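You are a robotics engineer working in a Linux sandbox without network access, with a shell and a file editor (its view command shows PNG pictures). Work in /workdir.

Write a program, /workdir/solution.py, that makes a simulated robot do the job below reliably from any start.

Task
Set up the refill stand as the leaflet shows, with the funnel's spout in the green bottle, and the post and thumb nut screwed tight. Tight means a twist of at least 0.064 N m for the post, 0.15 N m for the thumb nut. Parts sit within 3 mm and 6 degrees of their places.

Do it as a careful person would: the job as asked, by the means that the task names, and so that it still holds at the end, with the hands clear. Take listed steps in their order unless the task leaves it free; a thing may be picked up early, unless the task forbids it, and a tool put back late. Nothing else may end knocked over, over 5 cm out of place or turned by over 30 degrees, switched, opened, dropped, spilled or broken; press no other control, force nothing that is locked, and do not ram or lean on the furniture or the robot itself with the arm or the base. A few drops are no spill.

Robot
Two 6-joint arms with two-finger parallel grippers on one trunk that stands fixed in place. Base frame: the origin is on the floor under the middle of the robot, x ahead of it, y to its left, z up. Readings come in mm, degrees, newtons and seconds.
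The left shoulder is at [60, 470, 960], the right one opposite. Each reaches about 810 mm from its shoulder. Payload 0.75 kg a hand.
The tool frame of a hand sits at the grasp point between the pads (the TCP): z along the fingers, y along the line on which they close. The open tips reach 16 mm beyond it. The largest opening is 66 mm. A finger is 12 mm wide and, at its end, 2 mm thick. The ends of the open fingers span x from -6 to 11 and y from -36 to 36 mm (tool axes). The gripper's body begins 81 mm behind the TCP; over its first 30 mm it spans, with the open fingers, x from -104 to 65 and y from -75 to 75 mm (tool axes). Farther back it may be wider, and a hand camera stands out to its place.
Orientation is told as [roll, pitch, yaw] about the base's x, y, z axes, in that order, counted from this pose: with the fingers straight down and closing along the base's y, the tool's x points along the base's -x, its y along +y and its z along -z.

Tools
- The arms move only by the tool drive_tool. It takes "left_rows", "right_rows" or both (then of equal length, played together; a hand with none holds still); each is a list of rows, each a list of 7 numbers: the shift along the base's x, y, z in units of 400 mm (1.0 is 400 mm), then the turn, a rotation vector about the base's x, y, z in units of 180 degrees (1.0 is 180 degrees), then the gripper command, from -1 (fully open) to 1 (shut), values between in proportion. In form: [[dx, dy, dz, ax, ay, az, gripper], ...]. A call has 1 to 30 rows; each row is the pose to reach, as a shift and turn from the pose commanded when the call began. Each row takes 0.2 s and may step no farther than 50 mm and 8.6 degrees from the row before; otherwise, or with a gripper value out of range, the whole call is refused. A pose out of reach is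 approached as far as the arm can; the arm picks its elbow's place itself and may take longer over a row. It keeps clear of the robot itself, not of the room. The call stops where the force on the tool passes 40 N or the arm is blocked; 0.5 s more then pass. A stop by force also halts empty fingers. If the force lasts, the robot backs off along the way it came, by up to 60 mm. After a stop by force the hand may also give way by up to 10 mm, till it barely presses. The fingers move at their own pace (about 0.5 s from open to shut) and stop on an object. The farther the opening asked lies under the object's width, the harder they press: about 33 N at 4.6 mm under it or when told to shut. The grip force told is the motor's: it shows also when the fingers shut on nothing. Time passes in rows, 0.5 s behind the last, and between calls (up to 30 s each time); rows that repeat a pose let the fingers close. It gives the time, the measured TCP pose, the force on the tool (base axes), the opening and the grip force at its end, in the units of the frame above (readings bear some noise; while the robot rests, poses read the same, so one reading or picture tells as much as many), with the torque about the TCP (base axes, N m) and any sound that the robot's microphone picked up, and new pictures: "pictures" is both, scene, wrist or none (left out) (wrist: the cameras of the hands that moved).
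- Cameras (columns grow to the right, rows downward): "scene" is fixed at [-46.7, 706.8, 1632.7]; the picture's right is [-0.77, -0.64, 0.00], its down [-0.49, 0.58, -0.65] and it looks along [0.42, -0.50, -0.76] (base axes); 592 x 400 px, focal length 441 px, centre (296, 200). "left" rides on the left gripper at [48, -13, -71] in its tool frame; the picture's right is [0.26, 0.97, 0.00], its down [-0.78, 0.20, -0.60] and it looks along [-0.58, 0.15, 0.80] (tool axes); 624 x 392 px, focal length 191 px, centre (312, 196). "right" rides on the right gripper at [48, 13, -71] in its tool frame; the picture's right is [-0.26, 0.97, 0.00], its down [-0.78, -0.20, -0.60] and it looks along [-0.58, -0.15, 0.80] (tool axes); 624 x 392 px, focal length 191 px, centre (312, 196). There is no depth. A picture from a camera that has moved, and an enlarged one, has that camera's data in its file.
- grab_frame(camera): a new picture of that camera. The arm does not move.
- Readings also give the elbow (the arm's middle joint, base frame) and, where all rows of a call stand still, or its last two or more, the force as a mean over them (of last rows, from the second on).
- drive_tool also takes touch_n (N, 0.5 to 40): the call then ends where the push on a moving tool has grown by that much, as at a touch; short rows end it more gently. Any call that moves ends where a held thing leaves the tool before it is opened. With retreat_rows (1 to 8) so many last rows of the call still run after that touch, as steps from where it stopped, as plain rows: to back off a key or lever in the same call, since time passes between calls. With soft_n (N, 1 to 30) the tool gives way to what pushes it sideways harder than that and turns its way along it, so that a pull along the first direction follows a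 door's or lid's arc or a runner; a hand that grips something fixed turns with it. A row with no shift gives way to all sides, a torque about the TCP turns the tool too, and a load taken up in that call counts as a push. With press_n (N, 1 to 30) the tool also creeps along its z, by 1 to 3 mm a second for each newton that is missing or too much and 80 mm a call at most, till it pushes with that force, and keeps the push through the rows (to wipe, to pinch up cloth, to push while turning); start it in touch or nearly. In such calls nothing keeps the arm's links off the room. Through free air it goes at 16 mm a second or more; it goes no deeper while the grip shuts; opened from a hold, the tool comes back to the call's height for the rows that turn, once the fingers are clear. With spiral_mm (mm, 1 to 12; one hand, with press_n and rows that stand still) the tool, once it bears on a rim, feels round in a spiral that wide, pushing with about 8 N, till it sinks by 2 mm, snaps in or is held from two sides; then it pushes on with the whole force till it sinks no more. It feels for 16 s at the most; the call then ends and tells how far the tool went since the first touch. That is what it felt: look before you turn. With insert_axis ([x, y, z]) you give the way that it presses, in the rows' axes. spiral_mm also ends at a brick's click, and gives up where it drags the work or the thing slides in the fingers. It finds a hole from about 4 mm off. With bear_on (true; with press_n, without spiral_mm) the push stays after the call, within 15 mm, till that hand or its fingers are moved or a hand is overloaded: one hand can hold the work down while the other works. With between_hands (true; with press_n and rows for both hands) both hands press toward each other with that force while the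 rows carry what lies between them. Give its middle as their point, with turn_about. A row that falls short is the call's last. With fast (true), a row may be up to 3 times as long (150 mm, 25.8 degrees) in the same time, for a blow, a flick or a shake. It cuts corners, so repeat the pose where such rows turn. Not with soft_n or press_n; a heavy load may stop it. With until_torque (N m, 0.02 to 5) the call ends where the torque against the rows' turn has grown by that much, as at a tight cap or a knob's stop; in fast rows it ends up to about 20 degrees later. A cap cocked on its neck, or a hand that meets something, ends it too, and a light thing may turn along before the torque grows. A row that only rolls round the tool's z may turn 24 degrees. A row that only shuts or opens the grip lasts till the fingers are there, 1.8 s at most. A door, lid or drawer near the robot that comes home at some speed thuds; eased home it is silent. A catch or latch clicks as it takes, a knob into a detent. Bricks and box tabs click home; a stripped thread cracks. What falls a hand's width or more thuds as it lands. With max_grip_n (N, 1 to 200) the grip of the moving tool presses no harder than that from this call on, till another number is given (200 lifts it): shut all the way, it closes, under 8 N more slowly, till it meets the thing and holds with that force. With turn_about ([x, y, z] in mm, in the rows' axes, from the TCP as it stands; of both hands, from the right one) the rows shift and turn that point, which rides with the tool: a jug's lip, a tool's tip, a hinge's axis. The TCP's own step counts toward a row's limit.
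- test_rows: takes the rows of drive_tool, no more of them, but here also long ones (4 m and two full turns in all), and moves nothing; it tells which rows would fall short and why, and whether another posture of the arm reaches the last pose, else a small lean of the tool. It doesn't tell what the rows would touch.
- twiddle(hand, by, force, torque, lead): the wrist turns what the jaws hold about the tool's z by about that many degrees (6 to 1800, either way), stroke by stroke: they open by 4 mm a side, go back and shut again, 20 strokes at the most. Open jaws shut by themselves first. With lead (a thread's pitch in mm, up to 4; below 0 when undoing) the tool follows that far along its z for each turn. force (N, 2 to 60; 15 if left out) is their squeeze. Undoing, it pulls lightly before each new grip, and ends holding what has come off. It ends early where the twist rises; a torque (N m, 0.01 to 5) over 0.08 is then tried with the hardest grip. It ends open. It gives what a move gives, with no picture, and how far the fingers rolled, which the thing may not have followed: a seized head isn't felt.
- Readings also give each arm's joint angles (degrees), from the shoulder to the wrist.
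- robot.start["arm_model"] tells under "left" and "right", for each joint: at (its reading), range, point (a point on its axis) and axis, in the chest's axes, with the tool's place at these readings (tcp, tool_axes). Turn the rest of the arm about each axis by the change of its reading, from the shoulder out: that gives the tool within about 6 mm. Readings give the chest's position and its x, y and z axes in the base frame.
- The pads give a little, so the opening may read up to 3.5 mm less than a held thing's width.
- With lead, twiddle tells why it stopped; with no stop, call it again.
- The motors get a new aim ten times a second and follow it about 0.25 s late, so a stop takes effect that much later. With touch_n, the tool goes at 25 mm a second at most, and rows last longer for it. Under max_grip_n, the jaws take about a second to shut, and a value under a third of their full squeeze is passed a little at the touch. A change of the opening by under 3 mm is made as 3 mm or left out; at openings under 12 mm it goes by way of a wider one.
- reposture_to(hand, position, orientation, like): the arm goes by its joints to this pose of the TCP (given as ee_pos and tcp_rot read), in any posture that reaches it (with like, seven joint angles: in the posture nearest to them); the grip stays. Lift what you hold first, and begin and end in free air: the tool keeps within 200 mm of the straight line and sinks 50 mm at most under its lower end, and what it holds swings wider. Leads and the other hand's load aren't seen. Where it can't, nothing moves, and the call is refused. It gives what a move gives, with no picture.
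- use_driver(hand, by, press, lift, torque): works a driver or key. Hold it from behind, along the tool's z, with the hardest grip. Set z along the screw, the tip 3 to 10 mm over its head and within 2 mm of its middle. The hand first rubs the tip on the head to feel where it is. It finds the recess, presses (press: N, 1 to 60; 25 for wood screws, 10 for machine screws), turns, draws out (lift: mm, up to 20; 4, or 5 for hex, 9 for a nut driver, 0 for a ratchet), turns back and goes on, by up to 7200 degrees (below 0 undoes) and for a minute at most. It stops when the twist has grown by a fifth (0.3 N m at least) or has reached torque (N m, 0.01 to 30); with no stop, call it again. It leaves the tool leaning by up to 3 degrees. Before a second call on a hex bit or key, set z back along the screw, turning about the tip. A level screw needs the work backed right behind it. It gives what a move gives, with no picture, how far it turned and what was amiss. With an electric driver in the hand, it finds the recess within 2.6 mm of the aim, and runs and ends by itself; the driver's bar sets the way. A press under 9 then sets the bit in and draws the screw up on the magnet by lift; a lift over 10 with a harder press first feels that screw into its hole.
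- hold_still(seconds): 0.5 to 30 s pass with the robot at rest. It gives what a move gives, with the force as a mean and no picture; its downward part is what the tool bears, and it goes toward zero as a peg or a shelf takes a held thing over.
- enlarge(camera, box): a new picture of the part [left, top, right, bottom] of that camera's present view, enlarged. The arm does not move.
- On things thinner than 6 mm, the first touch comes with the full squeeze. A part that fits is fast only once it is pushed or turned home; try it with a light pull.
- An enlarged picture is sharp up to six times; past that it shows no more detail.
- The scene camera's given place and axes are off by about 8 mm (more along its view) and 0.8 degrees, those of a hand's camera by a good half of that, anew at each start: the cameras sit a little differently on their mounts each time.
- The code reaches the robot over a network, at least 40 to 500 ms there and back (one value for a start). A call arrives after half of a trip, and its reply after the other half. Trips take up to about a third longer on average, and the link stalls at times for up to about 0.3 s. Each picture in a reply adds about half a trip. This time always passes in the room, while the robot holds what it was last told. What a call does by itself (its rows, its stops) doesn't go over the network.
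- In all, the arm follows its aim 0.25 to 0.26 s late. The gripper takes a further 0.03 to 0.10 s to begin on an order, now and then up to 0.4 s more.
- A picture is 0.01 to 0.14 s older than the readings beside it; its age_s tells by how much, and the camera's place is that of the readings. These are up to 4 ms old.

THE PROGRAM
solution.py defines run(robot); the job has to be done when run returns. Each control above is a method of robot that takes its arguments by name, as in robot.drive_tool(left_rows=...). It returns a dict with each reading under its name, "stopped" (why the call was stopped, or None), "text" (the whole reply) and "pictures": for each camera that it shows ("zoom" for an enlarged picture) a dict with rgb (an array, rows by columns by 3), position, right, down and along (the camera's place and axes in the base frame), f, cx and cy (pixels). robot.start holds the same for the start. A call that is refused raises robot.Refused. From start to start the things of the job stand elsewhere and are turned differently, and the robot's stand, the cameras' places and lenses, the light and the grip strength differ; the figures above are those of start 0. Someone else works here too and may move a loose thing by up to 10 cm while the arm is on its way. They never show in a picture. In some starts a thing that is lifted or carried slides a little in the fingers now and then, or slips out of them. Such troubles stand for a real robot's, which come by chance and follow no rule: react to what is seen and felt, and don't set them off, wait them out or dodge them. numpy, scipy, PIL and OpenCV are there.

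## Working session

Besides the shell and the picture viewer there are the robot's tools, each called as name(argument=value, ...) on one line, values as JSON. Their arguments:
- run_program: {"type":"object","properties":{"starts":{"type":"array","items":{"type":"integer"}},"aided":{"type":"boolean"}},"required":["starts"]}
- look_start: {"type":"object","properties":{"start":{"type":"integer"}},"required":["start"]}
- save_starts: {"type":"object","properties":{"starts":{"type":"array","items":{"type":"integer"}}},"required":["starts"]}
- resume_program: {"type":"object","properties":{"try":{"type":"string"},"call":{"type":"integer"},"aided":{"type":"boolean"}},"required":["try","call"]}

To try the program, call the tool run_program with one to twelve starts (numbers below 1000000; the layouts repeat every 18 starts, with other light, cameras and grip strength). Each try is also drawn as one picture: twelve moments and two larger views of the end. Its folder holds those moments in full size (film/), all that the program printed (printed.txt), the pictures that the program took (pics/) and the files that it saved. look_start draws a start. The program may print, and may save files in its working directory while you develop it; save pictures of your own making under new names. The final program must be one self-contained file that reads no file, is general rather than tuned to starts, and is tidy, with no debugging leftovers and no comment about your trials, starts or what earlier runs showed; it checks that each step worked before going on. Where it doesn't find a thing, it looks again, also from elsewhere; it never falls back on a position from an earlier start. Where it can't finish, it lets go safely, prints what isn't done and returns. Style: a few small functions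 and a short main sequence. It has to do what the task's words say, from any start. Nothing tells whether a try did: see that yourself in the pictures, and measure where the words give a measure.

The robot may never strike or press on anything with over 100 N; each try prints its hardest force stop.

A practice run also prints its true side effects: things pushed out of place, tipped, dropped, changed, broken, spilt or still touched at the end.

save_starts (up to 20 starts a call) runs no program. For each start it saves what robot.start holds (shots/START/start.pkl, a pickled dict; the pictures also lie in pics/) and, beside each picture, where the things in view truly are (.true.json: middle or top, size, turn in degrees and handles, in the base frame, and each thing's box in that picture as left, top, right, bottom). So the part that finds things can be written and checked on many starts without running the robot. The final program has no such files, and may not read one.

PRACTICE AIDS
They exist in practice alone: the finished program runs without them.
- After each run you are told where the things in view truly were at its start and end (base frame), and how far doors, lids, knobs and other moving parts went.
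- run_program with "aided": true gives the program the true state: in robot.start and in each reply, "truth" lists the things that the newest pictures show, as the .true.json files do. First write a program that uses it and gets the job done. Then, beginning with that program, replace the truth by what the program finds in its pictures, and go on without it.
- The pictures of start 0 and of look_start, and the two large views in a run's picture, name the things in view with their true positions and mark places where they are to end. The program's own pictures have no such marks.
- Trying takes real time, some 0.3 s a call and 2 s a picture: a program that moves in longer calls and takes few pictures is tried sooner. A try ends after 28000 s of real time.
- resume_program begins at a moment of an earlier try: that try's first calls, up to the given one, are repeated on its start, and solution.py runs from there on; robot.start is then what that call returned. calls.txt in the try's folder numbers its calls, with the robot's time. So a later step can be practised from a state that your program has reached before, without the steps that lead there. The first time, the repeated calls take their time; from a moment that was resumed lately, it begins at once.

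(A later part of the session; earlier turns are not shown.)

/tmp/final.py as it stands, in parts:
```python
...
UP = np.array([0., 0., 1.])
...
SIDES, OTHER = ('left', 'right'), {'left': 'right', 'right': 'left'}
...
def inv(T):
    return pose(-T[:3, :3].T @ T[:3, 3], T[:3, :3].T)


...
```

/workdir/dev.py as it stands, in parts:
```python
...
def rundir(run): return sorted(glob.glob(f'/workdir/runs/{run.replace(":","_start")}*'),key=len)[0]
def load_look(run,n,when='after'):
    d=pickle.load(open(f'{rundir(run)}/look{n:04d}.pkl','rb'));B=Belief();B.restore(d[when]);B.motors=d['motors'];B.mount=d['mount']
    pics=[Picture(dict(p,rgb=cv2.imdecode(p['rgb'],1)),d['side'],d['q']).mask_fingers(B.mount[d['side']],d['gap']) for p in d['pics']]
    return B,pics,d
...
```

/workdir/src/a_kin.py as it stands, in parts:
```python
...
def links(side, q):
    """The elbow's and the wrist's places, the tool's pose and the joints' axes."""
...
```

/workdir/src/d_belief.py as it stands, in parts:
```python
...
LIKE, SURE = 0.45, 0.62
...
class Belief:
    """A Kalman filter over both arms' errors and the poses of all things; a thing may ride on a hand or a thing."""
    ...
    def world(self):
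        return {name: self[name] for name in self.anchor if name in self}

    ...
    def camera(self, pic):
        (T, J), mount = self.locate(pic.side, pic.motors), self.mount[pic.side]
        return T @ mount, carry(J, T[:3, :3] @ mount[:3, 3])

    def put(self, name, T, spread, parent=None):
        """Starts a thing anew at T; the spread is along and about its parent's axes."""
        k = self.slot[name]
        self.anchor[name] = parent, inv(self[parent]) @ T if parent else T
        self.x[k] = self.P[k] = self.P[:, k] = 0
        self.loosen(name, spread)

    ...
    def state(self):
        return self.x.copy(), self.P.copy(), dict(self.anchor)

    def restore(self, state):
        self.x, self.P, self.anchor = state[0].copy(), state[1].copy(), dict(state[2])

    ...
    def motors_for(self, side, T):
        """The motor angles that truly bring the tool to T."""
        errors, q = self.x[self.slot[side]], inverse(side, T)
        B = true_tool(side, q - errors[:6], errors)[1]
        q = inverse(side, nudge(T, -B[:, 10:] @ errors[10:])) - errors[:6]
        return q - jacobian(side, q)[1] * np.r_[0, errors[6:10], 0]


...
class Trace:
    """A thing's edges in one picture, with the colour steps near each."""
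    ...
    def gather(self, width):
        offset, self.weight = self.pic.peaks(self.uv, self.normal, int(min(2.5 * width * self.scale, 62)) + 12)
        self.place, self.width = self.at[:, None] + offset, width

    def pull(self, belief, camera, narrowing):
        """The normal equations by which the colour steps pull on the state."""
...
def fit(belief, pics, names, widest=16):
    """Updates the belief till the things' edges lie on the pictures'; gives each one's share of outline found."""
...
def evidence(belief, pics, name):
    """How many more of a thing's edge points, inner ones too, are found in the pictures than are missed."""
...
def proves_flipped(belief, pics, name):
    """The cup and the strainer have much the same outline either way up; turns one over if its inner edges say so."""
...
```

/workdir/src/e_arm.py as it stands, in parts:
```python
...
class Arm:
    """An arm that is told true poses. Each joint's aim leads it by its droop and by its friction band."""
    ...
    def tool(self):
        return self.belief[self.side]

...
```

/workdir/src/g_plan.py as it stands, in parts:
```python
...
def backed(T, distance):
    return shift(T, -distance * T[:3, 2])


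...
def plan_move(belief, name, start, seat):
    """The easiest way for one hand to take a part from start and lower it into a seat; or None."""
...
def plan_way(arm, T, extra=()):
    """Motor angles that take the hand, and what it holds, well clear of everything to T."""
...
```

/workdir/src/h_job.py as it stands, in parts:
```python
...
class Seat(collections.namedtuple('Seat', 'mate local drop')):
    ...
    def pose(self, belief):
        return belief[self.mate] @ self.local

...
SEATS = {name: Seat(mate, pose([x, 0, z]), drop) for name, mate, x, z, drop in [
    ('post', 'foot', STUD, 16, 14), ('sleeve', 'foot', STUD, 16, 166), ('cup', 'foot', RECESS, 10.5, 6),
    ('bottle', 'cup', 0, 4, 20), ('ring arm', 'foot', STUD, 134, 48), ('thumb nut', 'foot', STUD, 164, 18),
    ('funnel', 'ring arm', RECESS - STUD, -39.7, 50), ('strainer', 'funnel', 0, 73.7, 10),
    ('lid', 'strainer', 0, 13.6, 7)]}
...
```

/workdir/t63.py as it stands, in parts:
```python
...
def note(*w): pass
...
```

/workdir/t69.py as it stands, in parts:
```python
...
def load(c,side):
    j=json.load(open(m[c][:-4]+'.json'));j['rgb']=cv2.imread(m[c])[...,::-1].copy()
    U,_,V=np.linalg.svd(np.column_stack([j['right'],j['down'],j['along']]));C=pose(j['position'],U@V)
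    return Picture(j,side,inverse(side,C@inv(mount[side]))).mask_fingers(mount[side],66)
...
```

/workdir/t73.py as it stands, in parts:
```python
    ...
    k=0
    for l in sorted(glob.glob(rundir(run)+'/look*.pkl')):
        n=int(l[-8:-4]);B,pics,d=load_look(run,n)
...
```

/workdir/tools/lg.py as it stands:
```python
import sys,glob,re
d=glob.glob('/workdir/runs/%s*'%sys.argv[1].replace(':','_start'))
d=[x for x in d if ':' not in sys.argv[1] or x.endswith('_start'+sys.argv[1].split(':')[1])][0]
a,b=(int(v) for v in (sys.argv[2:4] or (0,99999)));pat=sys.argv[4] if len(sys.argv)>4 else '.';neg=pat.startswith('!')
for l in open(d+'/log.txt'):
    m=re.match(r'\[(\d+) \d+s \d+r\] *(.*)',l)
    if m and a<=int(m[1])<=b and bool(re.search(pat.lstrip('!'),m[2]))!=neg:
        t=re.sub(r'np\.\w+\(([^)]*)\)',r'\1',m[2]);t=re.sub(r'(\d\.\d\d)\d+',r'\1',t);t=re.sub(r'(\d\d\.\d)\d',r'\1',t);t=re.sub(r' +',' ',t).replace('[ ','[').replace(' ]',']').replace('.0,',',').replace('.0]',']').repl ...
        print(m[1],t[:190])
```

View /workdir/v/a.png

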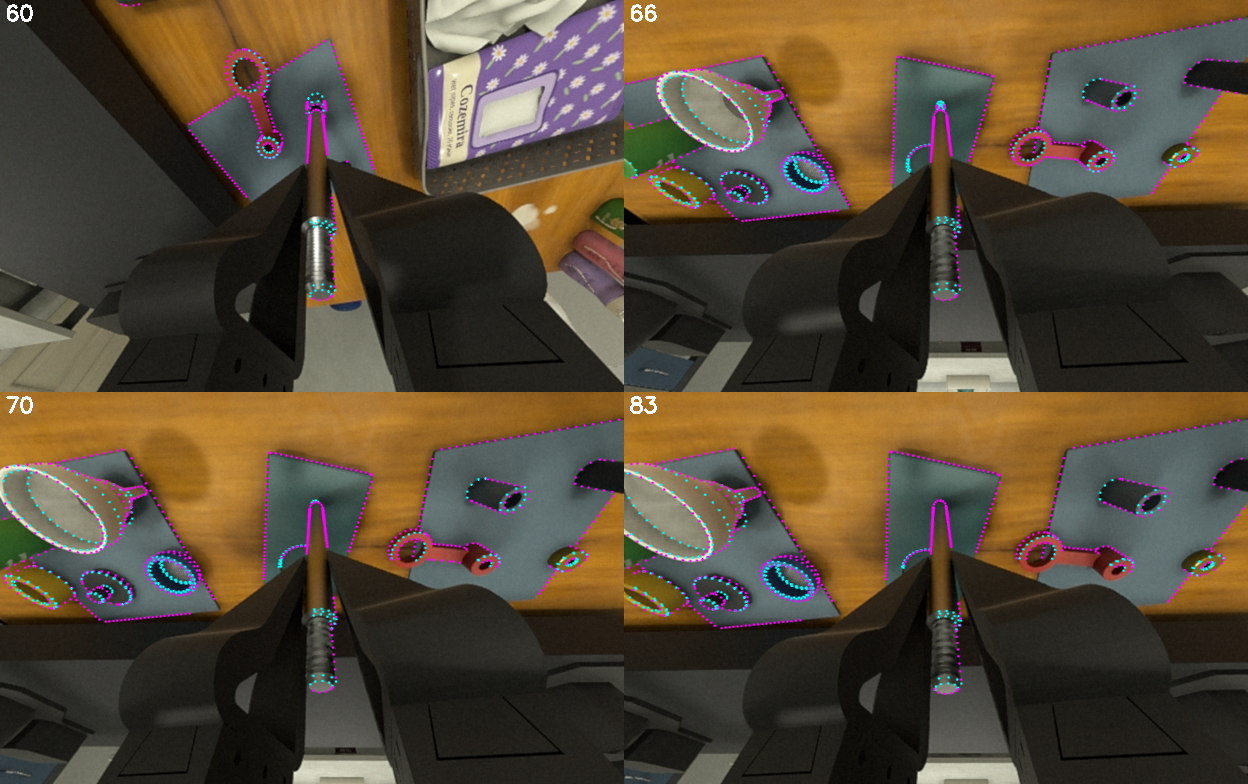

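```bash
cd /workdir; export OMP_NUM_THREADS=1; cat > e.py <<'EOF'
from tools.sub import sub
sub('d','''def evidence(belief, pics, name):
    """How many more of a thing's edge points, inner ones too, are found in the pictures than are missed."""
    total = 0
    for pic in pics:
        trace = Trace(belief, pic, name, belief.world(), belief.camera(pic))
        if len(trace.e):
            trace.gather(0.4)
            trace.pull(belief, belief.camera(pic), 0.5)
            total += (trace.found - 0.5).sum()
    return total
''','''def evidence(belief, pics, name, rims_above=None):
    """How many more of a thing's edge points, inner ones too, are found in the pictures than are missed."""
    total = 0
    for pic in pics:
        trace = Trace(belief, pic, name, belief.world(), belief.camera(pic))
        if len(trace.e):
            trace.gather(0.4)
            trace.pull(belief, belief.camera(pic), 0.5)
            total += ((trace.found - 0.5) * (not rims_above or (trace.e[:, 2] > rims_above) * (trace.e[:, 5] == 0))).sum()
    return total


def follow_slide(belief, pics):
    """The held post has much the same outline however far it has slid down in the fingers; its upper rims tell."""
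    start, T = belief.state(), belief['post']
    best = evidence(belief, pics[:1], 'post', 140) + 2.5, start
    for slide in range(-3, 28, 3) if best[0] < 3 else []:
        belief.put('post', T @ pose(-slide * UP), [1.5, 1, 1, 1, 1.5, 1], belief.anchor['post'][0])
        if fit(belief, pics, ['post'], 3).get('post', 0) > SURE:
            best = max(best, (evidence(belief, pics[:1], 'post', 140), belief.state()), key=lambda b: b[0])
        belief.restore(start)
    belief.restore(best[1])
    note('slide', best[0], (inv(T) @ belief['post'])[2, 3])
''')
EOF
python3 e.py; cat > t74.py <<'EOF'
from dev import *
for run in sys.argv[1:]:
    k=0
    for l in sorted(glob.glob(rundir(run)+'/look*.pkl')):
        n=int(l[-8:-4]);B,pics,d=load_look(run,n)
        if B.anchor.get('post',[0])[0] in SIDES and k<4:
            side=B.anchor['post'][0];k+=1;T0=B['post'];st=B.state();out=[];e0=evidence(B,pics[:1],'post',140)
            for h in (0,4,7,11,16,22):
                B.put('post',T0@pose(h*UP),[2,1,1.5,2,3,2],side);fit(B,pics,['post'],3);a=(inv(T0)@B['post'])[2,3]
                t=time.time();follow_slide(B,pics);out.append('%3.0f>%-3.0f'%(a,(inv(T0)@B['post'])[2,3]));B.restore(st)
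            print(run,n,d['gap'],'%.1f e%.1f'%((inv(B[side])@B['post'])[2,3],e0),' '.join(out),'%.1fs'%(time.time()-t),flush=True)
        if k>=4: break
EOF
(python3 t74.py 045:129 045:127 > /tmp/o1 & python3 t74.py 045:121 045:125 > /tmp/o2 & python3 t74.py 044:129 044:127 > /tmp/o3 & python3 t74.py 044:121 044:118 >/tmp/o4; wait); cat /tmp/o1 /tmp/o2 /tmp/o3 /tmp/o4
```

```text
045:129 60 10.9 121.4 e-0.1  -0>-0    2>-0    5>-0   10>-0   12>-10  18>-6  2.4s
045:129 66 10.9 120.0 e1.9   0>0     2>0     7>0    10>0    14>0    16>16  2.6s
045:129 70 10.9 119.8 e2.0   0>0     2>0     6>-0   12>-0   15>-0   17>-0  2.7s
045:129 83 10.9 119.9 e2.1  -0>-0    2>0     6>-0   12>-0   13>-0   22>0   2.8s
045:127 123 11.0 121.5 e-2.0  -0>-0    4>4     7>7     9>9    13>1    17>6   2.6s
045:127 127 11.0 120.4 e1.7   0>0     3>0     6>0     9>-0   12>-0   18>-0  2.6s
045:127 131 11.0 120.4 e2.0   0>0     4>0     6>-0   10>-0   13>-0   19>-0  3.0s
045:127 138 11.0 120.3 e2.2  -0>-0    3>-0    6>-0   11>-0   13>13   22>0   1.2s
045:121 254 11.0 120.0 e3.4  -0>-0    2>-0    3>-1    8>-1   11>-2   16>-3  2.7s
045:121 259 11.0 119.6 e0.6   0>0     2>-0    6>-0    9>-0   14>-0   17>13  2.8s
045:121 263 11.0 119.4 e0.6   0>0     0>0     7>0     8>0    14>-0   17>14  3.0s
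045:121 276 11.0 119.3 e1.8   0>0     2>-0    5>-0   10>-0   15>15   17>-10 3.0s
045:125 186 11.1 120.2 e0.2  -0>-0    1>1     4>-1    9>-1   14>-2   18>-3  2.3s
045:125 190 11.1 119.6 e0.9   0>0     2>2     6>6     9>-0   13>-0   16>16  2.9s
045:125 194 11.1 119.7 e0.8  -0>-0    3>-0    7>-0   10>-0   15>15   17>17  3.0s
045:125 207 11.1 119.6 e0.2   0>0     4>0     7>7    10>-0   15>-0   22>22  1.8s
044:129 59 6.6 146.8 e-3.4  -0>-20   3>-20   6>-21   8>-20  14>-5   18>18  2.3s
044:129 63 6.6 148.1 e-3.7   0>-22   2>-22   6>6     6>6    12>-9   20>-0  2.6s
044:129 67 6.6 148.5 e-2.6  -3>-19   1>-20   4>-22   7>-15  13>-7   20>-5  2.5s
044:129 79 6.6 150.1 e-0.7  -0>-0    2>-15   5>-19   7>-17  11>-1   20>-4  2.5s
044:127 116 6.7 143.4 e-3.4  -0>-27   5>-18   9>-18  10>-17  15>15   24>24  2.5s
044:127 120 6.7 143.0 e-3.2   2>-23   6>-23   6>-23  11>11   16>-4   19>-4  3.0s
044:127 124 6.7 145.7 e-2.1  -3>-21   1>-21   4>-20   7>7    15>15   19>19  2.5s
044:127 136 6.7 145.3 e-3.6  -3>-20   1>-19   4>-25  10>-9   13>13   20>17  1.2s
044:121 282 11.0 142.3 e-0.1  -0>-0    2>-0    6>-0    8>-0   13>-0   17>-7  2.5s
044:121 286 11.0 141.5 e2.4   0>0     3>-0    4>-0   10>-0   13>-1   17>-1  2.8s
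044:121 290 11.0 141.3 e1.5   0>0     3>-0    4>-0    8>-1   13>-0   17>-1  2.9s
044:121 303 11.0 141.1 e0.9   0>0     4>-0    6>-0    9>-0   14>-0   17>-1  3.0s
044:118 112 11.1 144.2 e1.8  -4>-4    1>-15   3>-13   6>-16  12>-4   18>18  2.1s
044:118 116 11.1 141.5 e0.4  -3>-3   -0>-0    5>5     8>8    14>14   21>21  2.5s
044:118 120 11.1 147.2 e-2.8   2>5     5>5     5>5     9>5    14>5    20>5   2.8s
044:118 134 11.1 146.8 e-4.8   0>4     4>4     5>5    10>4    14>4    20>4   2.8s
```

```bash
cd /workdir; export OMP_NUM_THREADS=1; cat > e.py <<'EOF'
from tools.sub import sub
sub('d',"for slide in range(-3, 28, 3) if best[0] < 3 else []:","for slide in range(-3, 28, 3):")
sub('d',"[1.5, 1, 1, 1, 1.5, 1], belief.anchor['post'][0])","[2, 1, 1, 1.5, 3, 1.5], belief.anchor['post'][0])")
sub('d',"'post', 140) + 2.5, start","'post', 140) + 2, start")
EOF
python3 e.py; (python3 t74.py 045:129 045:127 > /tmp/o1 & python3 t74.py 045:121 045:125 > /tmp/o2 & python3 t74.py 044:129 044:127 > /tmp/o3 & python3 t74.py 044:121 044:118 >/tmp/o4; wait); cat /tmp/o1 /tmp/o2 /tmp/o3 /tmp/o4
```

```text
045:129 60 10.9 121.4 e-0.1  -0>-0    2>-0    5>-0   10>-0   12>-7   18>20  2.2s
045:129 66 10.9 120.0 e1.9   0>0     2>0     7>0    10>0    14>0    16>16  2.5s
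045:129 70 10.9 119.8 e2.0   0>0     2>0     6>0    12>-0   15>-0   17>-0  2.6s
045:129 83 10.9 119.9 e2.1  -0>-0    2>0     6>-0   12>-0   13>-0   22>0   3.0s
045:127 123 11.0 121.5 e-2.0  -0>-0    4>4     7>7     9>9    13>-0   17>5   2.6s
045:127 127 11.0 120.4 e1.7   0>0     3>0     6>0     9>-0   12>-0   18>-0  2.7s
045:127 131 11.0 120.4 e2.0   0>0     4>0     6>-0   10>-0   13>-0   19>-0  3.0s
045:127 138 11.0 120.3 e2.2  -0>-0    3>-0    6>-0   11>-0   13>13   22>0   1.4s
045:121 254 11.0 120.0 e3.4  -0>-0    2>-0    3>-1    8>-1   11>-2   16>-13 2.5s
045:121 259 11.0 119.6 e0.6   0>0     2>-0    6>-0    9>-0   14>-0   17>-0  2.9s
045:121 263 11.0 119.4 e0.6   0>0     0>0     7>0     8>0    14>-0   17>-0  3.1s
045:121 276 11.0 119.3 e1.8   0>0     2>-0    5>-0   10>-0   15>15   17>15  2.9s
045:125 186 11.1 120.2 e0.2  -0>-0    1>1     4>-1    9>-1   14>-2   18>-3  2.6s
045:125 190 11.1 119.6 e0.9   0>0     2>-0    6>6     9>-0   13>-0   16>16  2.7s
045:125 194 11.1 119.7 e0.8  -0>-0    3>-0    7>-0   10>-0   15>-0   17>-0  3.0s
045:125 207 11.1 119.6 e0.2   0>0     4>0     7>0    10>-0   15>-0   22>22  1.3s
044:129 59 6.6 146.8 e-3.4  -0>-20   3>-20   6>-21   8>-20  14>-5   18>18  2.5s
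044:129 63 6.6 148.1 e-3.7   0>-21   2>-22   6>6     6>6    12>-12  20>-6  2.3s
044:129 67 6.6 148.5 e-2.6  -3>-19   1>-20   4>-20   7>-7   13>-7   20>-5  2.4s
044:129 79 6.6 150.1 e-0.7  -0>-0    2>-15   5>-18   7>-16  11>-1   20>-2  2.7s
044:127 116 6.7 143.4 e-3.4  -0>-27   5>-18   9>-14  10>-17  15>-11  24>24  2.1s
044:127 120 6.7 143.0 e-3.2   2>-23   6>-23   6>-23  11>11   16>-4   19>-4  2.8s
044:127 124 6.7 145.7 e-2.1  -3>-21   1>-20   4>-20   7>7    15>15   19>19  2.9s
044:127 136 6.7 145.3 e-3.6  -3>-20   1>-19   4>-24  10>-9   13>16   20>16  2.5s
044:121 282 11.0 142.3 e-0.1  -0>-0    2>-0    6>-0    8>-1   13>-0   17>-2  2.3s
044:121 286 11.0 141.5 e2.4   0>0     3>-0    4>-0   10>-1   13>-1   17>-1  2.8s
044:121 290 11.0 141.3 e1.5   0>0     3>-0    4>-0    8>-0   13>-0   17>-1  3.1s
044:121 303 11.0 141.1 e0.9   0>0     4>0     6>-0    9>-0   14>-0   17>-1  3.0s
044:118 112 11.1 144.2 e1.8  -4>-4    1>-4    3>-13   6>-7   12>-16  18>18  2.5s
044:118 116 11.1 141.5 e0.4  -3>-3   -0>-0    5>5     8>8    14>14   21>21  2.3s
044:118 120 11.1 147.2 e-2.8   2>5     5>5     5>5     9>5    14>5    20>5   2.5s
044:118 134 11.1 146.8 e-4.8   0>4     4>4     5>5    10>4    14>4    20>4   2.1s
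```

```bash
cd /workdir; export OMP_NUM_THREADS=1; cat > e.py <<'EOF'
from tools.sub import sub
sub('d',"best = evidence(belief, pics[:1], 'post', 140) + 2, start","best = max(0, evidence(belief, pics[:1], 'post', 140) + 2), start")
sub('h',"""        if place is None and proves_flipped(belief, arm.pics, name):""","""        if arm.held == 'post':
            follow_slide(belief, arm.pics)
        if place is None and proves_flipped(belief, arm.pics, name):""")
EOF
python3 e.py; (python3 t74.py 045:129 045:127 > /tmp/o1 & python3 t74.py 045:121 045:125 > /tmp/o2 & python3 t74.py 044:129 044:127 > /tmp/o3 & python3 t74.py 044:121 044:118 >/tmp/o4; wait); cat /tmp/o1 /tmp/o2 /tmp/o3 /tmp/o4 | cut -c1-90; grep -n "TROUBLE" runs/044_start12[15]/log.txt | cut -c1-200
```

```text
045:129 60 10.9 121.4 e-0.1  -0>-0    2>-0    5>-0   10>-0   12>12   18>18  2.6s
045:129 66 10.9 120.0 e1.9   0>0     2>0     7>0    10>0    14>0    16>16  2.7s
045:129 70 10.9 119.8 e2.0   0>0     2>0     6>0    12>-0   15>-0   17>-0  2.6s
045:129 83 10.9 119.9 e2.1  -0>-0    2>0     6>-0   12>-0   13>-0   22>0   3.0s
045:127 123 11.0 121.5 e-2.0  -0>-0    4>4     7>7     9>9    13>13   17>17  2.1s
045:127 127 11.0 120.4 e1.7   0>0     3>0     6>0     9>-0   12>-0   18>-0  2.8s
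045:127 131 11.0 120.4 e2.0   0>0     4>0     6>-0   10>-0   13>-0   19>-0  2.7s
045:127 138 11.0 120.3 e2.2  -0>-0    3>-0    6>-0   11>-0   13>13   22>0   2.6s
045:121 254 11.0 120.0 e3.4  -0>-0    2>-0    3>-1    8>-1   11>11   16>16  2.8s
045:121 259 11.0 119.6 e0.6   0>0     2>-0    6>-0    9>-0   14>-0   17>-0  2.2s
045:121 263 11.0 119.4 e0.6   0>0     0>0     7>0     8>0    14>-0   17>-0  2.9s
045:121 276 11.0 119.3 e1.8   0>0     2>-0    5>-0   10>-0   15>15   17>15  3.0s
045:125 186 11.1 120.2 e0.2  -0>-0    1>1     4>-1    9>-1   14>-2   18>-3  2.2s
045:125 190 11.1 119.6 e0.9   0>0     2>-0    6>6     9>-0   13>13   16>16  2.8s
045:125 194 11.1 119.7 e0.8  -0>-0    3>-0    7>-0   10>-0   15>-0   17>-0  2.7s
045:125 207 11.1 119.6 e0.2   0>0     4>0     7>0    10>-0   15>-0   22>22  1.6s
044:129 59 6.6 146.8 e-3.4  -0>-20   3>-20   6>-21   8>-20  14>14   18>18  2.5s
044:129 63 6.6 148.1 e-3.7   0>0     2>2     6>6     6>6    12>12   20>20  2.7s
044:129 67 6.6 148.5 e-2.6  -3>-3    1>1     4>4     7>7    13>13   20>20  2.8s
044:129 79 6.6 150.1 e-0.7  -0>-0    2>2     5>-18   7>-16  11>11   20>20  2.6s
044:127 116 6.7 143.4 e-3.4  -0>-27   5>5     9>9    10>10   15>15   24>24  2.4s
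044:127 120 6.7 143.0 e-3.2   2>-23   6>-23   6>-23  11>11   16>16   19>19  3.1s
044:127 124 6.7 145.7 e-2.1  -3>-21   1>-20   4>-20   7>7    15>15   19>19  2.8s
044:127 136 6.7 145.3 e-3.6  -3>-20   1>-19   4>4    10>10   13>13   20>16  2.0s
044:121 282 11.0 142.3 e-0.1  -0>-0    2>-0    6>-0    8>8    13>-0   17>-2  2.8s
044:121 286 11.0 141.5 e2.4   0>0     3>-0    4>-0   10>-1   13>-1   17>-1  2.8s
044:121 290 11.0 141.3 e1.5   0>0     3>-0    4>-0    8>-0   13>-0   17>-1  3.0s
044:121 303 11.0 141.1 e0.9   0>0     4>0     6>-0    9>-0   14>-0   17>-1  2.9s
044:118 112 11.1 144.2 e1.8  -4>-4    1>-4    3>-13   6>-7   12>-16  18>18  2.4s
044:118 116 11.1 141.5 e0.4  -3>-3   -0>-0    5>5     8>8    14>14   21>21  2.0s
044:118 120 11.1 147.2 e-2.8   2>5     5>5     5>5     9>5    14>5    20>5   3.0s
044:118 134 11.1 146.8 e-4.8   0>4     4>4     5>5    10>4    14>4    20>4   3.0s
runs/044_start121/log.txt:404:[812 1052s 1744r] TROUBLE the thumb nut does not go in None
runs/044_start125/log.txt:84:[127 184s 585r] TROUBLE the foot is not where it was foot
runs/044_start125/log.txt:304:[586 744s 1416r] TROUBLE no hand can bring the thumb nut to its place thumb nut
runs/044_start125/log.txt:323:[635 874s 1571r] TROUBLE the thumb nut is not found thumb nut
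runs/044_start125/log.txt:449:[933 1256s 2221r] TROUBLE something is in the way of the left hand None
```

```bash
cd /workdir; python3 tools/lg.py 044:121 700 960 '!TEXT' | grep -v "look " | cut -c1-150 | head -110
```

```text
708 in hand [1.75 -0.13 18.9] [0.01 0. -1.] 27.0
708 place 2.26
720 lined up 1.00 [0.07 0.15 12.1] 0.61 [0. 0. 0.]
721 down [1.31 -0.08 11.5] [-0.2, 0, 13.2] 1
724 seen [1.17 0.16 11.6] 0.48
735 lined up 1.00 [1.23 -0.08 12.5] 0.96 [1.2 0. 0.]
736 down [1.42 -0.52 11.1] [-0.2, 0.1, 11.7] 1
739 seen [2.37 -0.55 11.4] 0.80
747 lined up 1.00 [-0.35 0.41 13.7] 0.62 [-0.46 0.38 0.]
748 down [1.23 -0.49 11.7] [0.2, -0.7, 9.1] 0
751 seen [0.42 -0.05 11.7] 0.21
758 lined up 1.00 [-0.08 -0.69 12.9] 0.94 [0.08 -1.2 0.]
759 down [0.84 0.17 11.8] [-0.7, -1.5, 12.3] 1
762 seen [0.92 -1.06 11.7] 0.95
774 lined up 1.00 [-1.28 -0.85 12.3] 0.32 [-0.56 -0.46 0.]
775 down [-0.15 -0.65 10.3] [-0.1, -1, 10.8] 0
778 seen [-1.18 -1.03 10.3] 0.20
786 lined up 1.00 [0. 0.26 14.2] 0.74 [0.26 0.27 0.]
787 down [0.1 0.2 11.6] [0.5, 0.5, 10] 0
790 seen [0.39 0.96 11.6] 0.62
797 lined up 1.00 [1.27 -0.89 14.5] 0.78 [0.98 -0.69 0.]
798 down [0.48 -0.13 11.8] [-0.5, -0.2, 10.9] 0
801 seen [1.3 -0.4 11.7] 1.29
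808 lined up 1.00 [0.57 -0.42 13.4] 0.44 [0.08 -0.41 0.]
809 down [1.83 0.04 11.1] [-1.7, -0.7, 11.4] 0
812 seen [1.37 -0.29 11.6] 3.83
812 TROUBLE the thumb nut does not go in None
813 CHECKPOINT trouble 813
816 thumb nut err [2.09 5.79 -0.11] tilt 4.5/4 yaw 95.8/160.0 [382, -157, 969] @ 816
816 STEP mount thumb nut
816 place 2.30
826 lined up 1.00 [0.36 0.25 12.9] 0.64 [0. 0. 0.]
827 down [2.33 -0.14 11.9] [-1.5, -1.8, 13.3] 1
830 seen [2.39 -0.36 12.2] 1.85
841 lined up 1.00 [-1.84 0.57 12.4] 0.22 [-1.68 0.25 0.]
842 down [-0.12 -0.8 7.62] [0.5, 0.5, 1] 0
843 down [-0.34 -0.93 3.3] [1, 0.1, 1.4] 0
844 down [0.17 -1.39 1.43] [0.7, -0.9, 10.5] 0
847 seen [-1.02 -1.05 1.47] 0.87
853 sits thumb nut [-1.19 -1.16 2.03] 0.54 0.53
853 thumb nut err [2.1 4.44 1.16] tilt 0.6/0 yaw 66.5/129.0 [380, -161, 928] @ 853
853 foot err [1.66 3.9 -1.12] tilt 0.7/0 yaw 66.0/66.0 [401, -115, 765] @ 853
854 CHECKPOINT mount thumb nut 854
854 STEP screw thumb nut
866 steady 3.92
883 ring miss -0.50
890 regrip 1.18 [-1.28 -0.74 8.02]
893 stroke True 149.4 [0.58 0.99 0.] [-0.16, 0.06, 0.02] [0.04 -1.04 -0.17 -0.04 0.07 -0.02]
898 ring miss -0.71
908 regrip 1.11 [-1.04 -0.65 7.]
911 stroke True 149.5 [0.64 0.84 0.] [-0.08, 0.11, 0.01] [0.04 -1.25 -0.04 -0.04 -0.06 0.07]
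916 ring miss -0.22
920 regrip 0.41 [-1.01 -0.62 5.85]
923 stroke True 148.9 [0.5 0.82 -0.] [-0.19, -0.02, 0.03] [0.04 -1.25 -0.72 -0.04 0.34 0.07]
928 ring miss -0.17
932 regrip 0.56 [-1.08 -0.54 4.65]
935 stroke True 149.1 [0.53 0.92 0.] [-0.21, 0.01, 0] [0.04 -1.25 -0.72 -0.04 0.26 0.07]
940 ring miss -0.15
947 regrip 0.89 [-0.98 -0.59 3.64]
950 stroke True 149.5 [0.54 1.04 0.] [-0.2, 0.16, 0.03] [0.15 -1.25 -0.36 -0.04 0.26 0.04]
955 ring miss -0.12
```

```bash
cd /workdir; python3 tools/lg.py 044:125 110 150 '!TEXT' | cut -c1-170 | head -30; echo ...; python3 tools/lg.py 044:125 580 700 '!TEXT' | cut -c1-170 | head -50; echo ...;  python3 tools/lg.py 044:125 900 975 '!TEXT' | cut -c1-170 | head -40
```

```text
111 shove 6.85 0 4.55 [1.42 0.35 1.25] [-4.3, -5.1, 0.6]
112 shove 6.56 0.69 4.58 [4.63 1.13 0.96] [-2.3, -5.1, 1.2]
113 shove 6.62 3.19 4.64 [0.79 0.19 -3.77] [5.9, -0.9, -1.6]
114 shove 7.24 5.69 4.58 [1.61 0.39 -0.96] [3, -6.6, -1.5]
115 shove 14.4 8.19 4.59 [-1.19 -0.29 -0.64] [2.7, -6.5, -2.2]
116 shove 24.2 7.50 4.55 [1.15 0.28 2.3] [-0.7, -11.3, 1.3]
117 shove 32.9 7.54 4.60 [1.45 0.35 2.62] [-1, -10.9, 0.8]
118 shove 42.2 7.82 4.62 [2.5 0.61 3.36] [-1, -11.7, 1.2]
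119 shove 51.7 7.97 4.65 [4.58 1.12 4.81] [-0.9, -10.4, 0.4]
120 shove 59.3 8.09 4.69 [4.71 1.15 5.52] [1.3, -10, 1.2]
121 shove 68.8 8.60 4.71 [4.72 1.16 6.55] [-0.3, -11.7, 2.2]
122 shove 101.8 8.69 4.72 [-11.5 -2.79 11.9] [-1.9, -8.5, 6.2]
124 pushed 8 65 92.8 [388.2 31.4 749.5] 40.9 [-11.8 92.8 0.13]
127 look right {funnelB:.71 foot:.15 strainer:.75 funnel:.80 thumbnut:.58}
127 again foot 0.23
127 TROUBLE the foot is not where it was foot
128 CHECKPOINT trouble 128
143 review foot {funnelB:.81 postB:.82 foot:.30 cup:.78 bottle:.74 strainer:.81 funnel:.78 lid:.73 post:.39 sleeve:.84 ringarm:.75 thumbnut:.52}
143 hint foot 0.35 1.00
143 find foot [0.73 0.73 0.62 0.61] 0.79
143 review foot {funnelB:.81 postB:.82 cup:.78 bottle:.75 strainer:.81 funnel:.78 lid:.73 post:.40 sleeve:.85 ringarm:.74 thumbnut:.52 foot:.79}
143 hint post 0.60 0.78
143 hint post 0.62 0.78
143 hint post 0.24 0.76
143 hint post 0.22 0.84
143 find post [0.7 0.55 0.47 0.46] 0.55
143 thumb nut err [21.9 330.5 -6.48] tilt 30.5/24 yaw -65.6/-86.0 [512, -189, 762] @ 143
143 foot err [2.42 -2.54 -0.58] tilt 0.5/0 yaw 35.8/36.0 [409, 22, 765] @ 143
143 STEP position foot
148 look left {funnelB:.77 cup:.81 bottle:.56 strainer:.76 lid:.68 foot:.85}
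...
585 look right {funnelB:.80 postB:.85 cup:.75 bottle:.75 strainer:.73 post:.75 sleeve:.81 ringarm:.79 foot:.78}
585 sits ring arm [-0.47 -0.92 1.48] 1.10 0.13
585 ring arm err [0.29 -2.02 0.93] tilt 1.4/2 yaw 47.4/47.0 [358, -25, 898] @ 585
585 foot err [1.15 -2.38 -0.63] tilt 0.5/0 yaw 47.3/47.0 [362, -20, 765] @ 585
586 CHECKPOINT mount ring arm 586
586 STEP mount thumb nut
586 sits thumb nut [287.4 -9.95 -171.7] 30.6 -113.3
586 aside [480. -95. 750.] None
586 aside [450. 295. 756.] None
586 aside [300. 295. 756.] None
586 aside [465. 85. 750.] None
586 aside [375. -200. 756.] None
586 aside [270. -170. 750.] None
586 aside [480. -95. 750.] None
586 aside [450. 295. 756.] None
586 aside [300. 295. 756.] None
586 aside [465. 85. 750.] None
586 aside [375. -200. 756.] None
586 aside [270. -170. 750.] None
586 TROUBLE no hand can bring the thumb nut to its place thumb nut
587 CHECKPOINT trouble 587
603 review thumb nut {funnelB:.81 postB:.75 cup:.80 bottle:.73 strainer:.79 funnel:.79 lid:.72 sleeve:.83 ringarm:.66 foot:.69}
603 review thumb nut {funnelB:.81 postB:.74 cup:.80 bottle:.73 strainer:.79 funnel:.80 lid:.72 sleeve:.83 ringarm:.66 foot:.70}
603 hint thumb nut 0.62 0.78
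603 hint thumb nut 0 0.60
603 hint thumb nut 0 0.60
603 find thumb nut [0.51 0.46 0.45 0.45] 0.55
618 review thumb nut {funnelB:.82 postB:.80 cup:.81 bottle:.74 strainer:.76 funnel:.82 lid:.71 sleeve:.84 ringarm:.77 foot:.83}
618 review thumb nut {funnelB:.81 postB:.80 cup:.82 bottle:.74 strainer:.76 funnel:.83 lid:.71 sleeve:.84 ringarm:.77 foot:.83}
618 hint thumb nut 0.46 0.77
618 hint thumb nut 0.61 0.60
618 find thumb nut [0.59 0.54 0.52 0.51] 0.55
635 review thumb nut {funnelB:.75 postB:.80 cup:.79 bottle:.71 strainer:.62 funnel:.71 lid:.60 post:.71 sleeve:.81 ringarm:.71 foot:.77}
635 review thumb nut {funnelB:.75 postB:.80 cup:.79 bottle:.71 strainer:.62 funnel:.71 lid:.60 post:.75 sleeve:.81 ringarm:.72 foot:.77}
635 hint thumb nut 0.51 0.67
635 hint thumb nut 0.54 0.60
635 find thumb nut [0.59 0.58 0.57 0.55] 0.55
635 foot err [0.86 -2. -0.6] tilt 0.4/0 yaw 47.3/47.0 [362, -20, 765] @ 635
635 TROUBLE the thumb nut is not found thumb nut
636 CHECKPOINT trouble 636
648 review thumb nut {postB:.79 sleeve:.85 foot:.81}
648 review thumb nut {postB:.79 sleeve:.85 foot:.81}
648 hint thumb nut 0 0.60
648 hint thumb nut 0 0.60
648 find thumb nut [0.62 0.62 0.61 0.59] 0.72
648 thumb nut err [1.46 -1.99 -0.09] tilt 26.4/24 yaw -11.7/-86.0 [512, -189, 762] @ 648
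648 STEP position foot
648 awkward 0.00
648 foot err [0.45 -0.34 -0.59] tilt 0.4/0 yaw 47.6/47.0 [362, -20, 765] @ 648
649 CHECKPOINT position foot 649
...
903 look left {postB:.82 cup:.80 bottle:.78 funnel:.73 sleeve:.83 ringarm:.75 foot:.80 thumbnut:.81}
907 look left {postB:.81 cup:.79 bottle:.77 funnel:.74 sleeve:.83 ringarm:.78 foot:.82}
910 lined up 1.00 [0.04 -0.28 52.8] 0.46 [0. 0. 0.]
911 down [-0.97 0.25 44.3] [0.2, -0.4, 1.5] 0
912 down [-1.41 0.46 36.3] [1.2, -0.2, 1.2] 0
913 down [-0.92 -1.58 29.5] [-1.9, 2.5, 2.3] 0
914 down [0.69 -0.53 21.1] [1.6, -0.7, 1.4] 0
915 down [-0.76 -0.24 12.4] [0.1, -0.6, 1.4] 0
916 down [-0.66 -0.57 5.11] [-2.9, 4.6, 1.7] 0
917 down [-0.77 -1.06 -1.44] [-2.5, 4.3, 1.6] 0
918 down [-0.87 -1.81 -1.5] [0.1, 0.2, 5.9] 1
921 look left {cup:.79 bottle:.74 funnel:.79 sleeve:.84 ringarm:.81 foot:.74 thumbnut:.74}
921 seen [-0.59 0.32 -0.81] 0.61
927 look left {postB:.79 cup:.81 bottle:.75 strainer:.74 funnel:.81 post:.67 sleeve:.83 ringarm:.82 foot:.82 thumbnut:.75}
927 sits funnel [-0.36 0.59 -0.99] 0.58 -85.0
927 funnel err [6.3 -1.21 0.47] tilt 0.3/0 yaw -38.9/-138.0 [380, 1, 886] @ 927
927 foot err [6.61 -0.85 -0.61] tilt 0.2/0 yaw 45.9/48.0 [361, -20, 765] @ 927
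928 CHECKPOINT mount funnel 928
928 STEP mount strainer
928 sits strainer [-91.3 76.0 -162.5] 13.1 38.5
928 plan strainer (16.1, 'left') 10.0 58 None
929 REFUSED it found no way there; nothing moved
932 look left {funnelB:.80 postB:.79 cup:.83 bottle:.74 strainer:.77 funnel:.77 sleeve:.85 ringarm:.75 foot:.84 thumbnut:.79}
933 REFUSED it found no way there; nothing moved
933 short by [47.3 36.5 -113.9 2.49 100.2 70.9]
933 TROUBLE something is in the way of the left hand None
934 CHECKPOINT trouble 934
937 REFUSED it found no way there; nothing moved
946 review strainer {funnelB:.82 postB:.81 cup:.82 bottle:.77 strainer:.77 funnel:.71 lid:.72 sleeve:.85 ringarm:.78 foot:.78}
946 review strainer {funnelB:.83 postB:.82 cup:.80 bottle:.77 strainer:.77 funnel:.71 lid:.72 sleeve:.85 ringarm:.79 foot:.78}
946 funnel board err [18.3 -1.59 0.26] tilt 0.6/0 yaw -89.8/-88.0 [382, 225, 781] @ 946
946 strainer err [13.5 -0.05 0.45] tilt 13.4/13 yaw -0.5/110.0 [351, 115, 766] @ 946
946 lid err [17.0 -1.46 0.18] tilt 0.1/0 yaw -1.1/-88.0 [378, 225, 770] @ 946
946 STEP mount strainer
946 sits strainer [-91.3 75.3 -162.9] 12.8 39.0
946 plan strainer (16.1, 'left') 10.0 58 None
950 look left {funnelB:.86 strainer:.82 sleeve:.85 foot:.65}
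955 look left {funnelB:.85 cup:.79 strainer:.81 sleeve:.86 foot:.64}
964 look left {funnelB:.86 postB:.17 strainer:.82 sleeve:.83 foot:.64}
964 in hand [5.31 -0.02 27] [-0.15 0.01 -0.99] 56.9
```

```bash
cd /workdir; grep -E "^\[(92[6-9]|93[0-9]|94[0-9]) " runs/044_start125/log.txt | cut -c1-330 | grep -v look; ls runs/044_start125 | head -5; sed -n '925,942p' runs/044_start125/calls.txt | cut -c1-250; cat src/a_kin.py | sed -n '60,156p'
```

```text
[927 1247s 2209r] sits funnel [-0.36  0.59 -0.99] 0.58 -85.09
[927 1247s 2209r]     funnel err [ 6.3  -1.21  0.47] tilt 0.3/0 yaw -38.9/-138.0 [380.0, 1.0, 886.0] @ 927
[927 1247s 2209r]     foot err [ 6.61 -0.85 -0.61] tilt 0.2/0 yaw 45.9/48.0 [361.0, -20.0, 765.0] @ 927
[928 1249s 2210r] CHECKPOINT mount funnel 928
[928 1249s 2210r] STEP mount strainer
[928 1249s 2210r] sits strainer [ -91.35   76.07 -162.53] 13.12 38.55
[928 1249s 2214r] plan strainer (np.float64(16.160682135015776), 'left') 10.00 58 None
[929 1254s 2218r] TEXT drive_tool left hand out of reach, approached as far as the arm can: row 3 (row 3: the arm would meet the robot's body; short by 7.0 mm and 0.0 degrees)
[929 1254s 2218r] REFUSED it found no way there; nothing moved
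[933 1256s 2221r] TEXT drive_tool left hand out of reach, approached as far as the arm can: row 1 (row 1: the arm would meet the robot's body; short by 4.0 mm and 5.0 degrees)
[933 1256s 2221r] REFUSED it found no way there; nothing moved
[933 1256s 2221r] short by [  47.33   36.54 -113.99    2.49  100.28   70.94]
[933 1256s 2221r] TROUBLE something is in the way of the left hand None
[934 1257s 2222r] CHECKPOINT trouble 934
[937 1260s 2224r] TEXT drive_tool left hand out of reach, approached as far as the arm can: row 1 (row 1: the arm would meet the robot's body; short by 15.0 mm and 1.0 degrees)
[937 1260s 2224r] REFUSED it found no way there; nothing moved
[946 1273s 2237r] review strainer {funnelB:0.82 postB:0.81 cup:0.82 bottle:0.77 strainer:0.77 funnel:0.71 lid:0.72 sleeve:0.85 ringarm:0.78 foot:0.78}
[946 1273s 2237r] review strainer {funnelB:0.83 postB:0.82 cup:0.80 bottle:0.77 strainer:0.77 funnel:0.71 lid:0.72 sleeve:0.85 ringarm:0.79 foot:0.78}
[946 1273s 2237r]     funnel board err [18.34 -1.59  0.26] tilt 0.6/0 yaw -89.8/-88.0 [382.0, 225.0, 781.0] @ 946
[946 1273s 2237r]     strainer err [13.58 -0.05  0.45] tilt 13.4/13 yaw -0.5/110.0 [351.0, 115.0, 766.0] @ 946
[946 1273s 2237r]     lid err [17.08 -1.46  0.18] tilt 0.1/0 yaw -1.1/-88.0 [378.0, 225.0, 770.0] @ 946
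[946 1273s 2237r] STEP mount strainer
[946 1273s 2237r] sits strainer [ -91.31   75.36 -162.92] 12.84 39.06
[946 1273s 2241r] plan strainer (np.float64(16.160682135015755), 'left') 10.00 58 None
calls.txt
film
film.png
log.txt
look0047.pkl
925 1247.4 s hold_still
926 1247.5 s grab_frame
927 1247.5 s enlarge
928 1249.1 s hold_still
929 1253.7 s drive_tool
930 1254.8 s hold_still
931 1254.9 s grab_frame
932 1255.0 s enlarge
933 1256.2 s drive_tool
934 1257.3 s hold_still
935 1258.4 s hold_still
936 1259.4 s hold_still
937 1260.2 s drive_tool
938 1265.3 s drive_tool
939 1266.3 s hold_still
940 1266.4 s grab_frame
941 1268.5 s drive_tool
942 1269.5 s hold_still
    return pose(-T[:3, :3].T @ T[:3, 3], T[:3, :3].T)


def apply(T, points):
    return np.asarray(points) @ T[:3, :3].T + T[:3, 3]


def shift(T, d):
    return pose(T[:3, 3] + d, T[:3, :3])


def nudge(T, d):
    return pose(T[:3, 3] + d[:3], turn(d[3:]) @ T[:3, :3])


def between(A, B):
    return np.r_[B[:3, 3] - A[:3, 3], Rot.from_matrix(B[:3, :3] @ A[:3, :3].T).as_rotvec(degrees=True)]


def carry(J, lever):
    """The motions J (six rows) as they are felt at the end of a lever."""
    return np.vstack([J[:3] + np.radians(np.cross(J[3:].T, lever)).T, J[3:]])


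def bearing(v):
    return np.degrees(np.arctan2(v[1], v[0]))


def angle(a, b):
    return np.degrees(np.arccos(np.clip(a @ b / norm(a) / norm(b), -1, 1)))


def swing(a, b):
    """The least turn that takes direction a to b."""
    axis = np.cross(a, b)
    return turn(axis / (norm(axis) + 1e-12) * angle(a, b))


def wrap(a):
    return (a + 180) % 360 - 180


def aim(azimuth, tilt=0):
    """A tool that points down, its fingers swung by tilt toward azimuth and its camera on the other side."""
    return rz(azimuth) @ ry(180 - tilt)


def links(side, q):
    """The elbow's and the wrist's places, the tool's pose and the joints' axes."""
    base = rz(q[0])
    elbow = SHOULDER[side] + base @ ry(q[1] + BEND)[:, 2] * UPPER
    fore = base @ ry(q[1] + q[2])
    wrist = elbow + fore[:, 2] * FORE
    rolled = fore @ rz(q[3])
    R = rolled @ ry(q[4]) @ rz(q[5])
    axes = np.array([UP, base[:, 1], base[:, 1], fore[:, 2], rolled[:, 1], R[:, 2]])
    return elbow, wrist, pose(wrist + R[:, 2] * HAND, R), axes


def forward(side, q):
    return links(side, q)[2]


def jacobian(side, q):
    """The tool's motion per degree of each joint, and the share of the arm's weight that each joint bears."""
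    elbow, wrist, T, axes = links(side, q)
    pivots = np.array([SHOULDER[side], SHOULDER[side], elbow, wrist, wrist, wrist])
    masses = np.array([(SHOULDER[side] + elbow) / 2, (elbow + wrist) / 2, wrist + T[:3, 2] * 80])
    levers = np.array([(masses[k:] - p).sum(0) for k, p in zip((0, 0, 1, 2, 2, 2), pivots)])
    load = (np.cross(UP, levers) * axes).sum(1) / 600
    return np.hstack([np.radians(np.cross(axes, T[:3, 3] - pivots)), axes]).T, load


def bending(side, q, direction):
    """For each newton pushed in this direction: how far the soft joints give, and the tool with them."""
    J = jacobian(side, q)[0][:3]
    bend = np.degrees(J.T @ direction) / 1000 / STIFFNESS
    return bend, direction @ J @ bend


def inverse(side, T):
    """The joint angles for a tool pose; out of reach, those of the stretched arm."""
    w = T[:3, 3] - T[:3, 2] * HAND - SHOULDER[side]
    c = np.clip((w @ w - UPPER ** 2 - FORE ** 2) / (2 * UPPER * FORE), -1, 1)
    bend = np.arccos(c)
    lean = np.arctan2(np.hypot(w[0], w[1]), w[2]) - np.arctan2(FORE * np.sin(bend), UPPER + FORE * c)
    q = np.degrees([np.arctan2(w[1], w[0]), lean, bend]) + [0, -BEND, BEND]
    M = (rz(q[0]) @ ry(q[1] + q[2])).T @ T[:3, :3]
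    wrist = np.arctan2(M[1, 2], M[0, 2]), np.arccos(np.clip(M[2, 2], -1, 1)), np.arctan2(M[2, 1], -M[2, 0])
    return np.r_[q, np.degrees(wrist)]


def leeway(q):
    """How far the joint nearest to the end of its useful range is from it."""
    return min((q - Q_MIN).min(), (Q_MAX - q).min())
```

```bash
cd /workdir; export OMP_NUM_THREADS=1; sed -n '1,58p' src/a_kin.py; grep -h "out of reach" runs/03[5-9]_*/log.txt runs/04*/log.txt | cut -c1-230 | sed 's/^\[[^]]*\]//' | sed 's/[0-9.]* mm.*//' | sed 's/row [0-9]*//g' | sort | uniq -c; grep -l "out of reach" runs/03[5-9]_*/log.txt runs/04*/log.txt; cat > t75.py <<'EOF'
from dev import *
st=pickle.load(open('runs/044_start125/state0928.pkl','rb'))
B=Belief();B.__dict__.update(st['belief'])
a=Arm.__new__(Arm);a.__dict__.update(st['arms']['left']);a.belief=B
print(a.q,a.tool[:3,3],a.tool[:3,2],B.x[B.slot['left']])
p=plan_move(B,'strainer',B['strainer'],SEATS['strainer']);T=backed(B['strainer']@p.grasp,50);print(T[:3,3],B.motors_for('left',T))
for q in plan_way(a,T):
    e,w,T,_=links('left',q);print(q,e,w,T[:3,3])
EOF
python3 t75.py
```

```text
"""Sets up the refill stand. Lengths are in mm, angles in degrees, poses are 4 x 4 matrices."""
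import collections
import contextlib
import itertools

import cv2
import numpy as np
from scipy.optimize import least_squares
from scipy.spatial import ConvexHull, cKDTree
from scipy.spatial.transform import Rotation as Rot

norm = np.linalg.norm


def note(*words):
    pass


class Trouble(Exception):
    """A step did not work out; tells why, and which thing should be looked for anew."""

    def __init__(self, why, about=None):
        super().__init__(why)
        self.about = about


# ---------------------------------------------------------------- poses and the arms' kinematics

UP = np.array([0., 0., 1.])
DOWN = np.diag([-1., 1., -1.])
SHOULDER = {'left': np.array([60., 470., 960.]), 'right': np.array([60., -470., 960.])}
SIDES, OTHER = ('left', 'right'), {'left': 'right', 'right': 'left'}
UPPER, BEND, FORE, HAND = 305.85, 11.23, 300., 199.8
Q_MIN = np.array([-170, -95, 30, -165, 16, -165.])
Q_MAX = np.array([170, 65, 165, 165, 120, 165.])
STIFFNESS = np.array([1.15, 4, 3, 1.1, 1.5, .2])  # N m a degree


def turn(vector):
    return Rot.from_rotvec(vector, degrees=True).as_matrix()


def rz(a):
    c, s = np.cos(np.radians(a)), np.sin(np.radians(a))
    return np.array([[c, -s, 0], [s, c, 0], [0, 0, 1]])


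def ry(a):
    c, s = np.cos(np.radians(a)), np.sin(np.radians(a))
    return np.array([[c, 0, s], [0, 1, 0], [-s, 0, c]])


def pose(p=(0, 0, 0), R=np.eye(3)):
    T = np.eye(4)
    T[:3, :3], T[:3, 3] = R, p
    return T


      1  TEXT drive_tool left hand out of reach, approached as far as the arm can:  (: the arm is stretched; short by 
      3  TEXT drive_tool left hand out of reach, approached as far as the arm can:  (: the arm would meet the robot's body; short by 
      1  TEXT drive_tool right hand out of reach, approached as far as the arm can:  (: the arm would meet the robot's body; short by 
runs/036_start75/log.txt
runs/044_start125/log.txt
runs/044_start129/log.txt
[-71.87  31.73 123.82 145.01  69.41  12.34] [341.01  36.46 916.79] [ 0.78 -0.62  0.02] [-1.4  -0.28  0.3  -1.85  1.92  2.07  0.08 -0.42 -0.41 -0.41 29.22 10.86  0.26  0.03  0.05  0.49 -0.17 -1.28  0.62  0.03 -0.07 -0.04]
[367.68 104.46 831.99] [-51.28  37.64  78.7    0.13  70.95  80.33]
[-71.23  30.9  122.74 138.2   69.72  15.47] [ 126.02  275.74 1186.82] [168.88 149.64 918.01] [337.32  42.19 917.97]
[-70.59  30.08 121.66 131.39  70.03  18.61] [ 127.08  279.59 1189.76] [174.28 145.62 925.51] [354.23  58.81 924.18]
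[-69.95  29.25 120.59 124.58  70.34  21.74] [ 128.06  283.48 1192.64] [179.73 141.87 933.26] [368.48  76.49 928.79]
[-69.32  28.42 119.51 117.77  70.65  24.88] [ 128.94  287.4  1195.47] [185.19 138.39 941.25] [379.95  94.78 931.77]
[-68.68  27.6  118.43 110.96  70.96  28.01] [ 129.72  291.35 1198.26] [190.67 135.19 949.47] [388.59 113.19 933.16]
[-68.04  26.77 117.35 104.15  71.27  31.15] [ 130.42  295.34 1201.  ] [196.16 132.29 957.91] [394.4  131.26 933.03]
[-67.4   25.95 116.27  97.34  71.58  34.28] [ 131.02  299.36 1203.69] [201.63 129.68 966.57] [397.42 148.53 931.51]
[-66.77  25.12 115.19  90.53  71.89  37.42] [ 131.52  303.4  1206.32] [207.08 127.37 975.45] [397.76 164.59 928.78]
[-66.13  24.3  114.11  83.72  72.2   40.55] [ 131.92  307.47 1208.91] [212.5  125.37 984.52] [395.53 179.05 925.03]
[-65.49  23.47 113.03  76.91  72.51  43.69] [ 132.23  311.56 1211.44] [217.88 123.68 993.8 ] [390.93 191.57 920.54]
[-64.85  22.65 111.96  70.1   72.82  46.82] [ 132.44  315.66 1213.92] [ 223.2   122.31 1003.26] [384.15 201.85 915.57]
[-63.5   24.15 108.63  63.1   72.64  50.17] [ 139.02  311.53 1209.37] [ 237.28  114.47 1005.63] [382.86 203.63 901.81]
[-62.14  25.65 105.3   56.11  72.45  53.52] [ 145.77  307.73 1204.66] [ 251.66  107.42 1008.03] [380.18 202.64 888.3 ]
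[-60.78  27.15 101.98  49.11  72.26  56.87] [ 152.69  304.28 1199.77] [ 266.29  101.16 1010.46] [376.52 198.78 875.41]
[-59.42  28.65  98.65  42.11  72.07  60.23] [ 159.75  301.17 1194.72] [ 281.14   95.71 1012.92] [372.3  192.02 863.47]
[-58.07  30.15  95.33  35.11  71.89  63.58] [ 166.93  298.43 1189.51] [ 296.16   91.09 1015.41] [367.93 182.44 852.85]
[-56.71  31.65  92.    28.12  71.7   66.93] [ 174.22  296.05 1184.14] [ 311.3    87.29 1017.91] [363.81 170.2  843.87]
[-55.35  33.14  88.68  21.12  71.51  70.28] [ 181.61  294.04 1178.62] [ 326.53   84.34 1020.43] [360.31 155.54 836.83]
[-53.99  34.64  85.35  14.12  71.33  73.63] [ 189.06  292.4  1172.94] [ 341.8    82.22 1022.97] [357.78 138.78 832.01]
[-52.64  36.14  82.03   7.12  71.14  76.98] [ 196.57  291.14 1167.13] [ 357.07   80.94 1025.5 ] [356.51 120.31 829.62]
[-51.28  37.64  78.7    0.13  70.95  80.33] [ 204.11  290.26 1161.17] [ 372.28   80.5  1028.04] [356.73 100.56 829.86]
```

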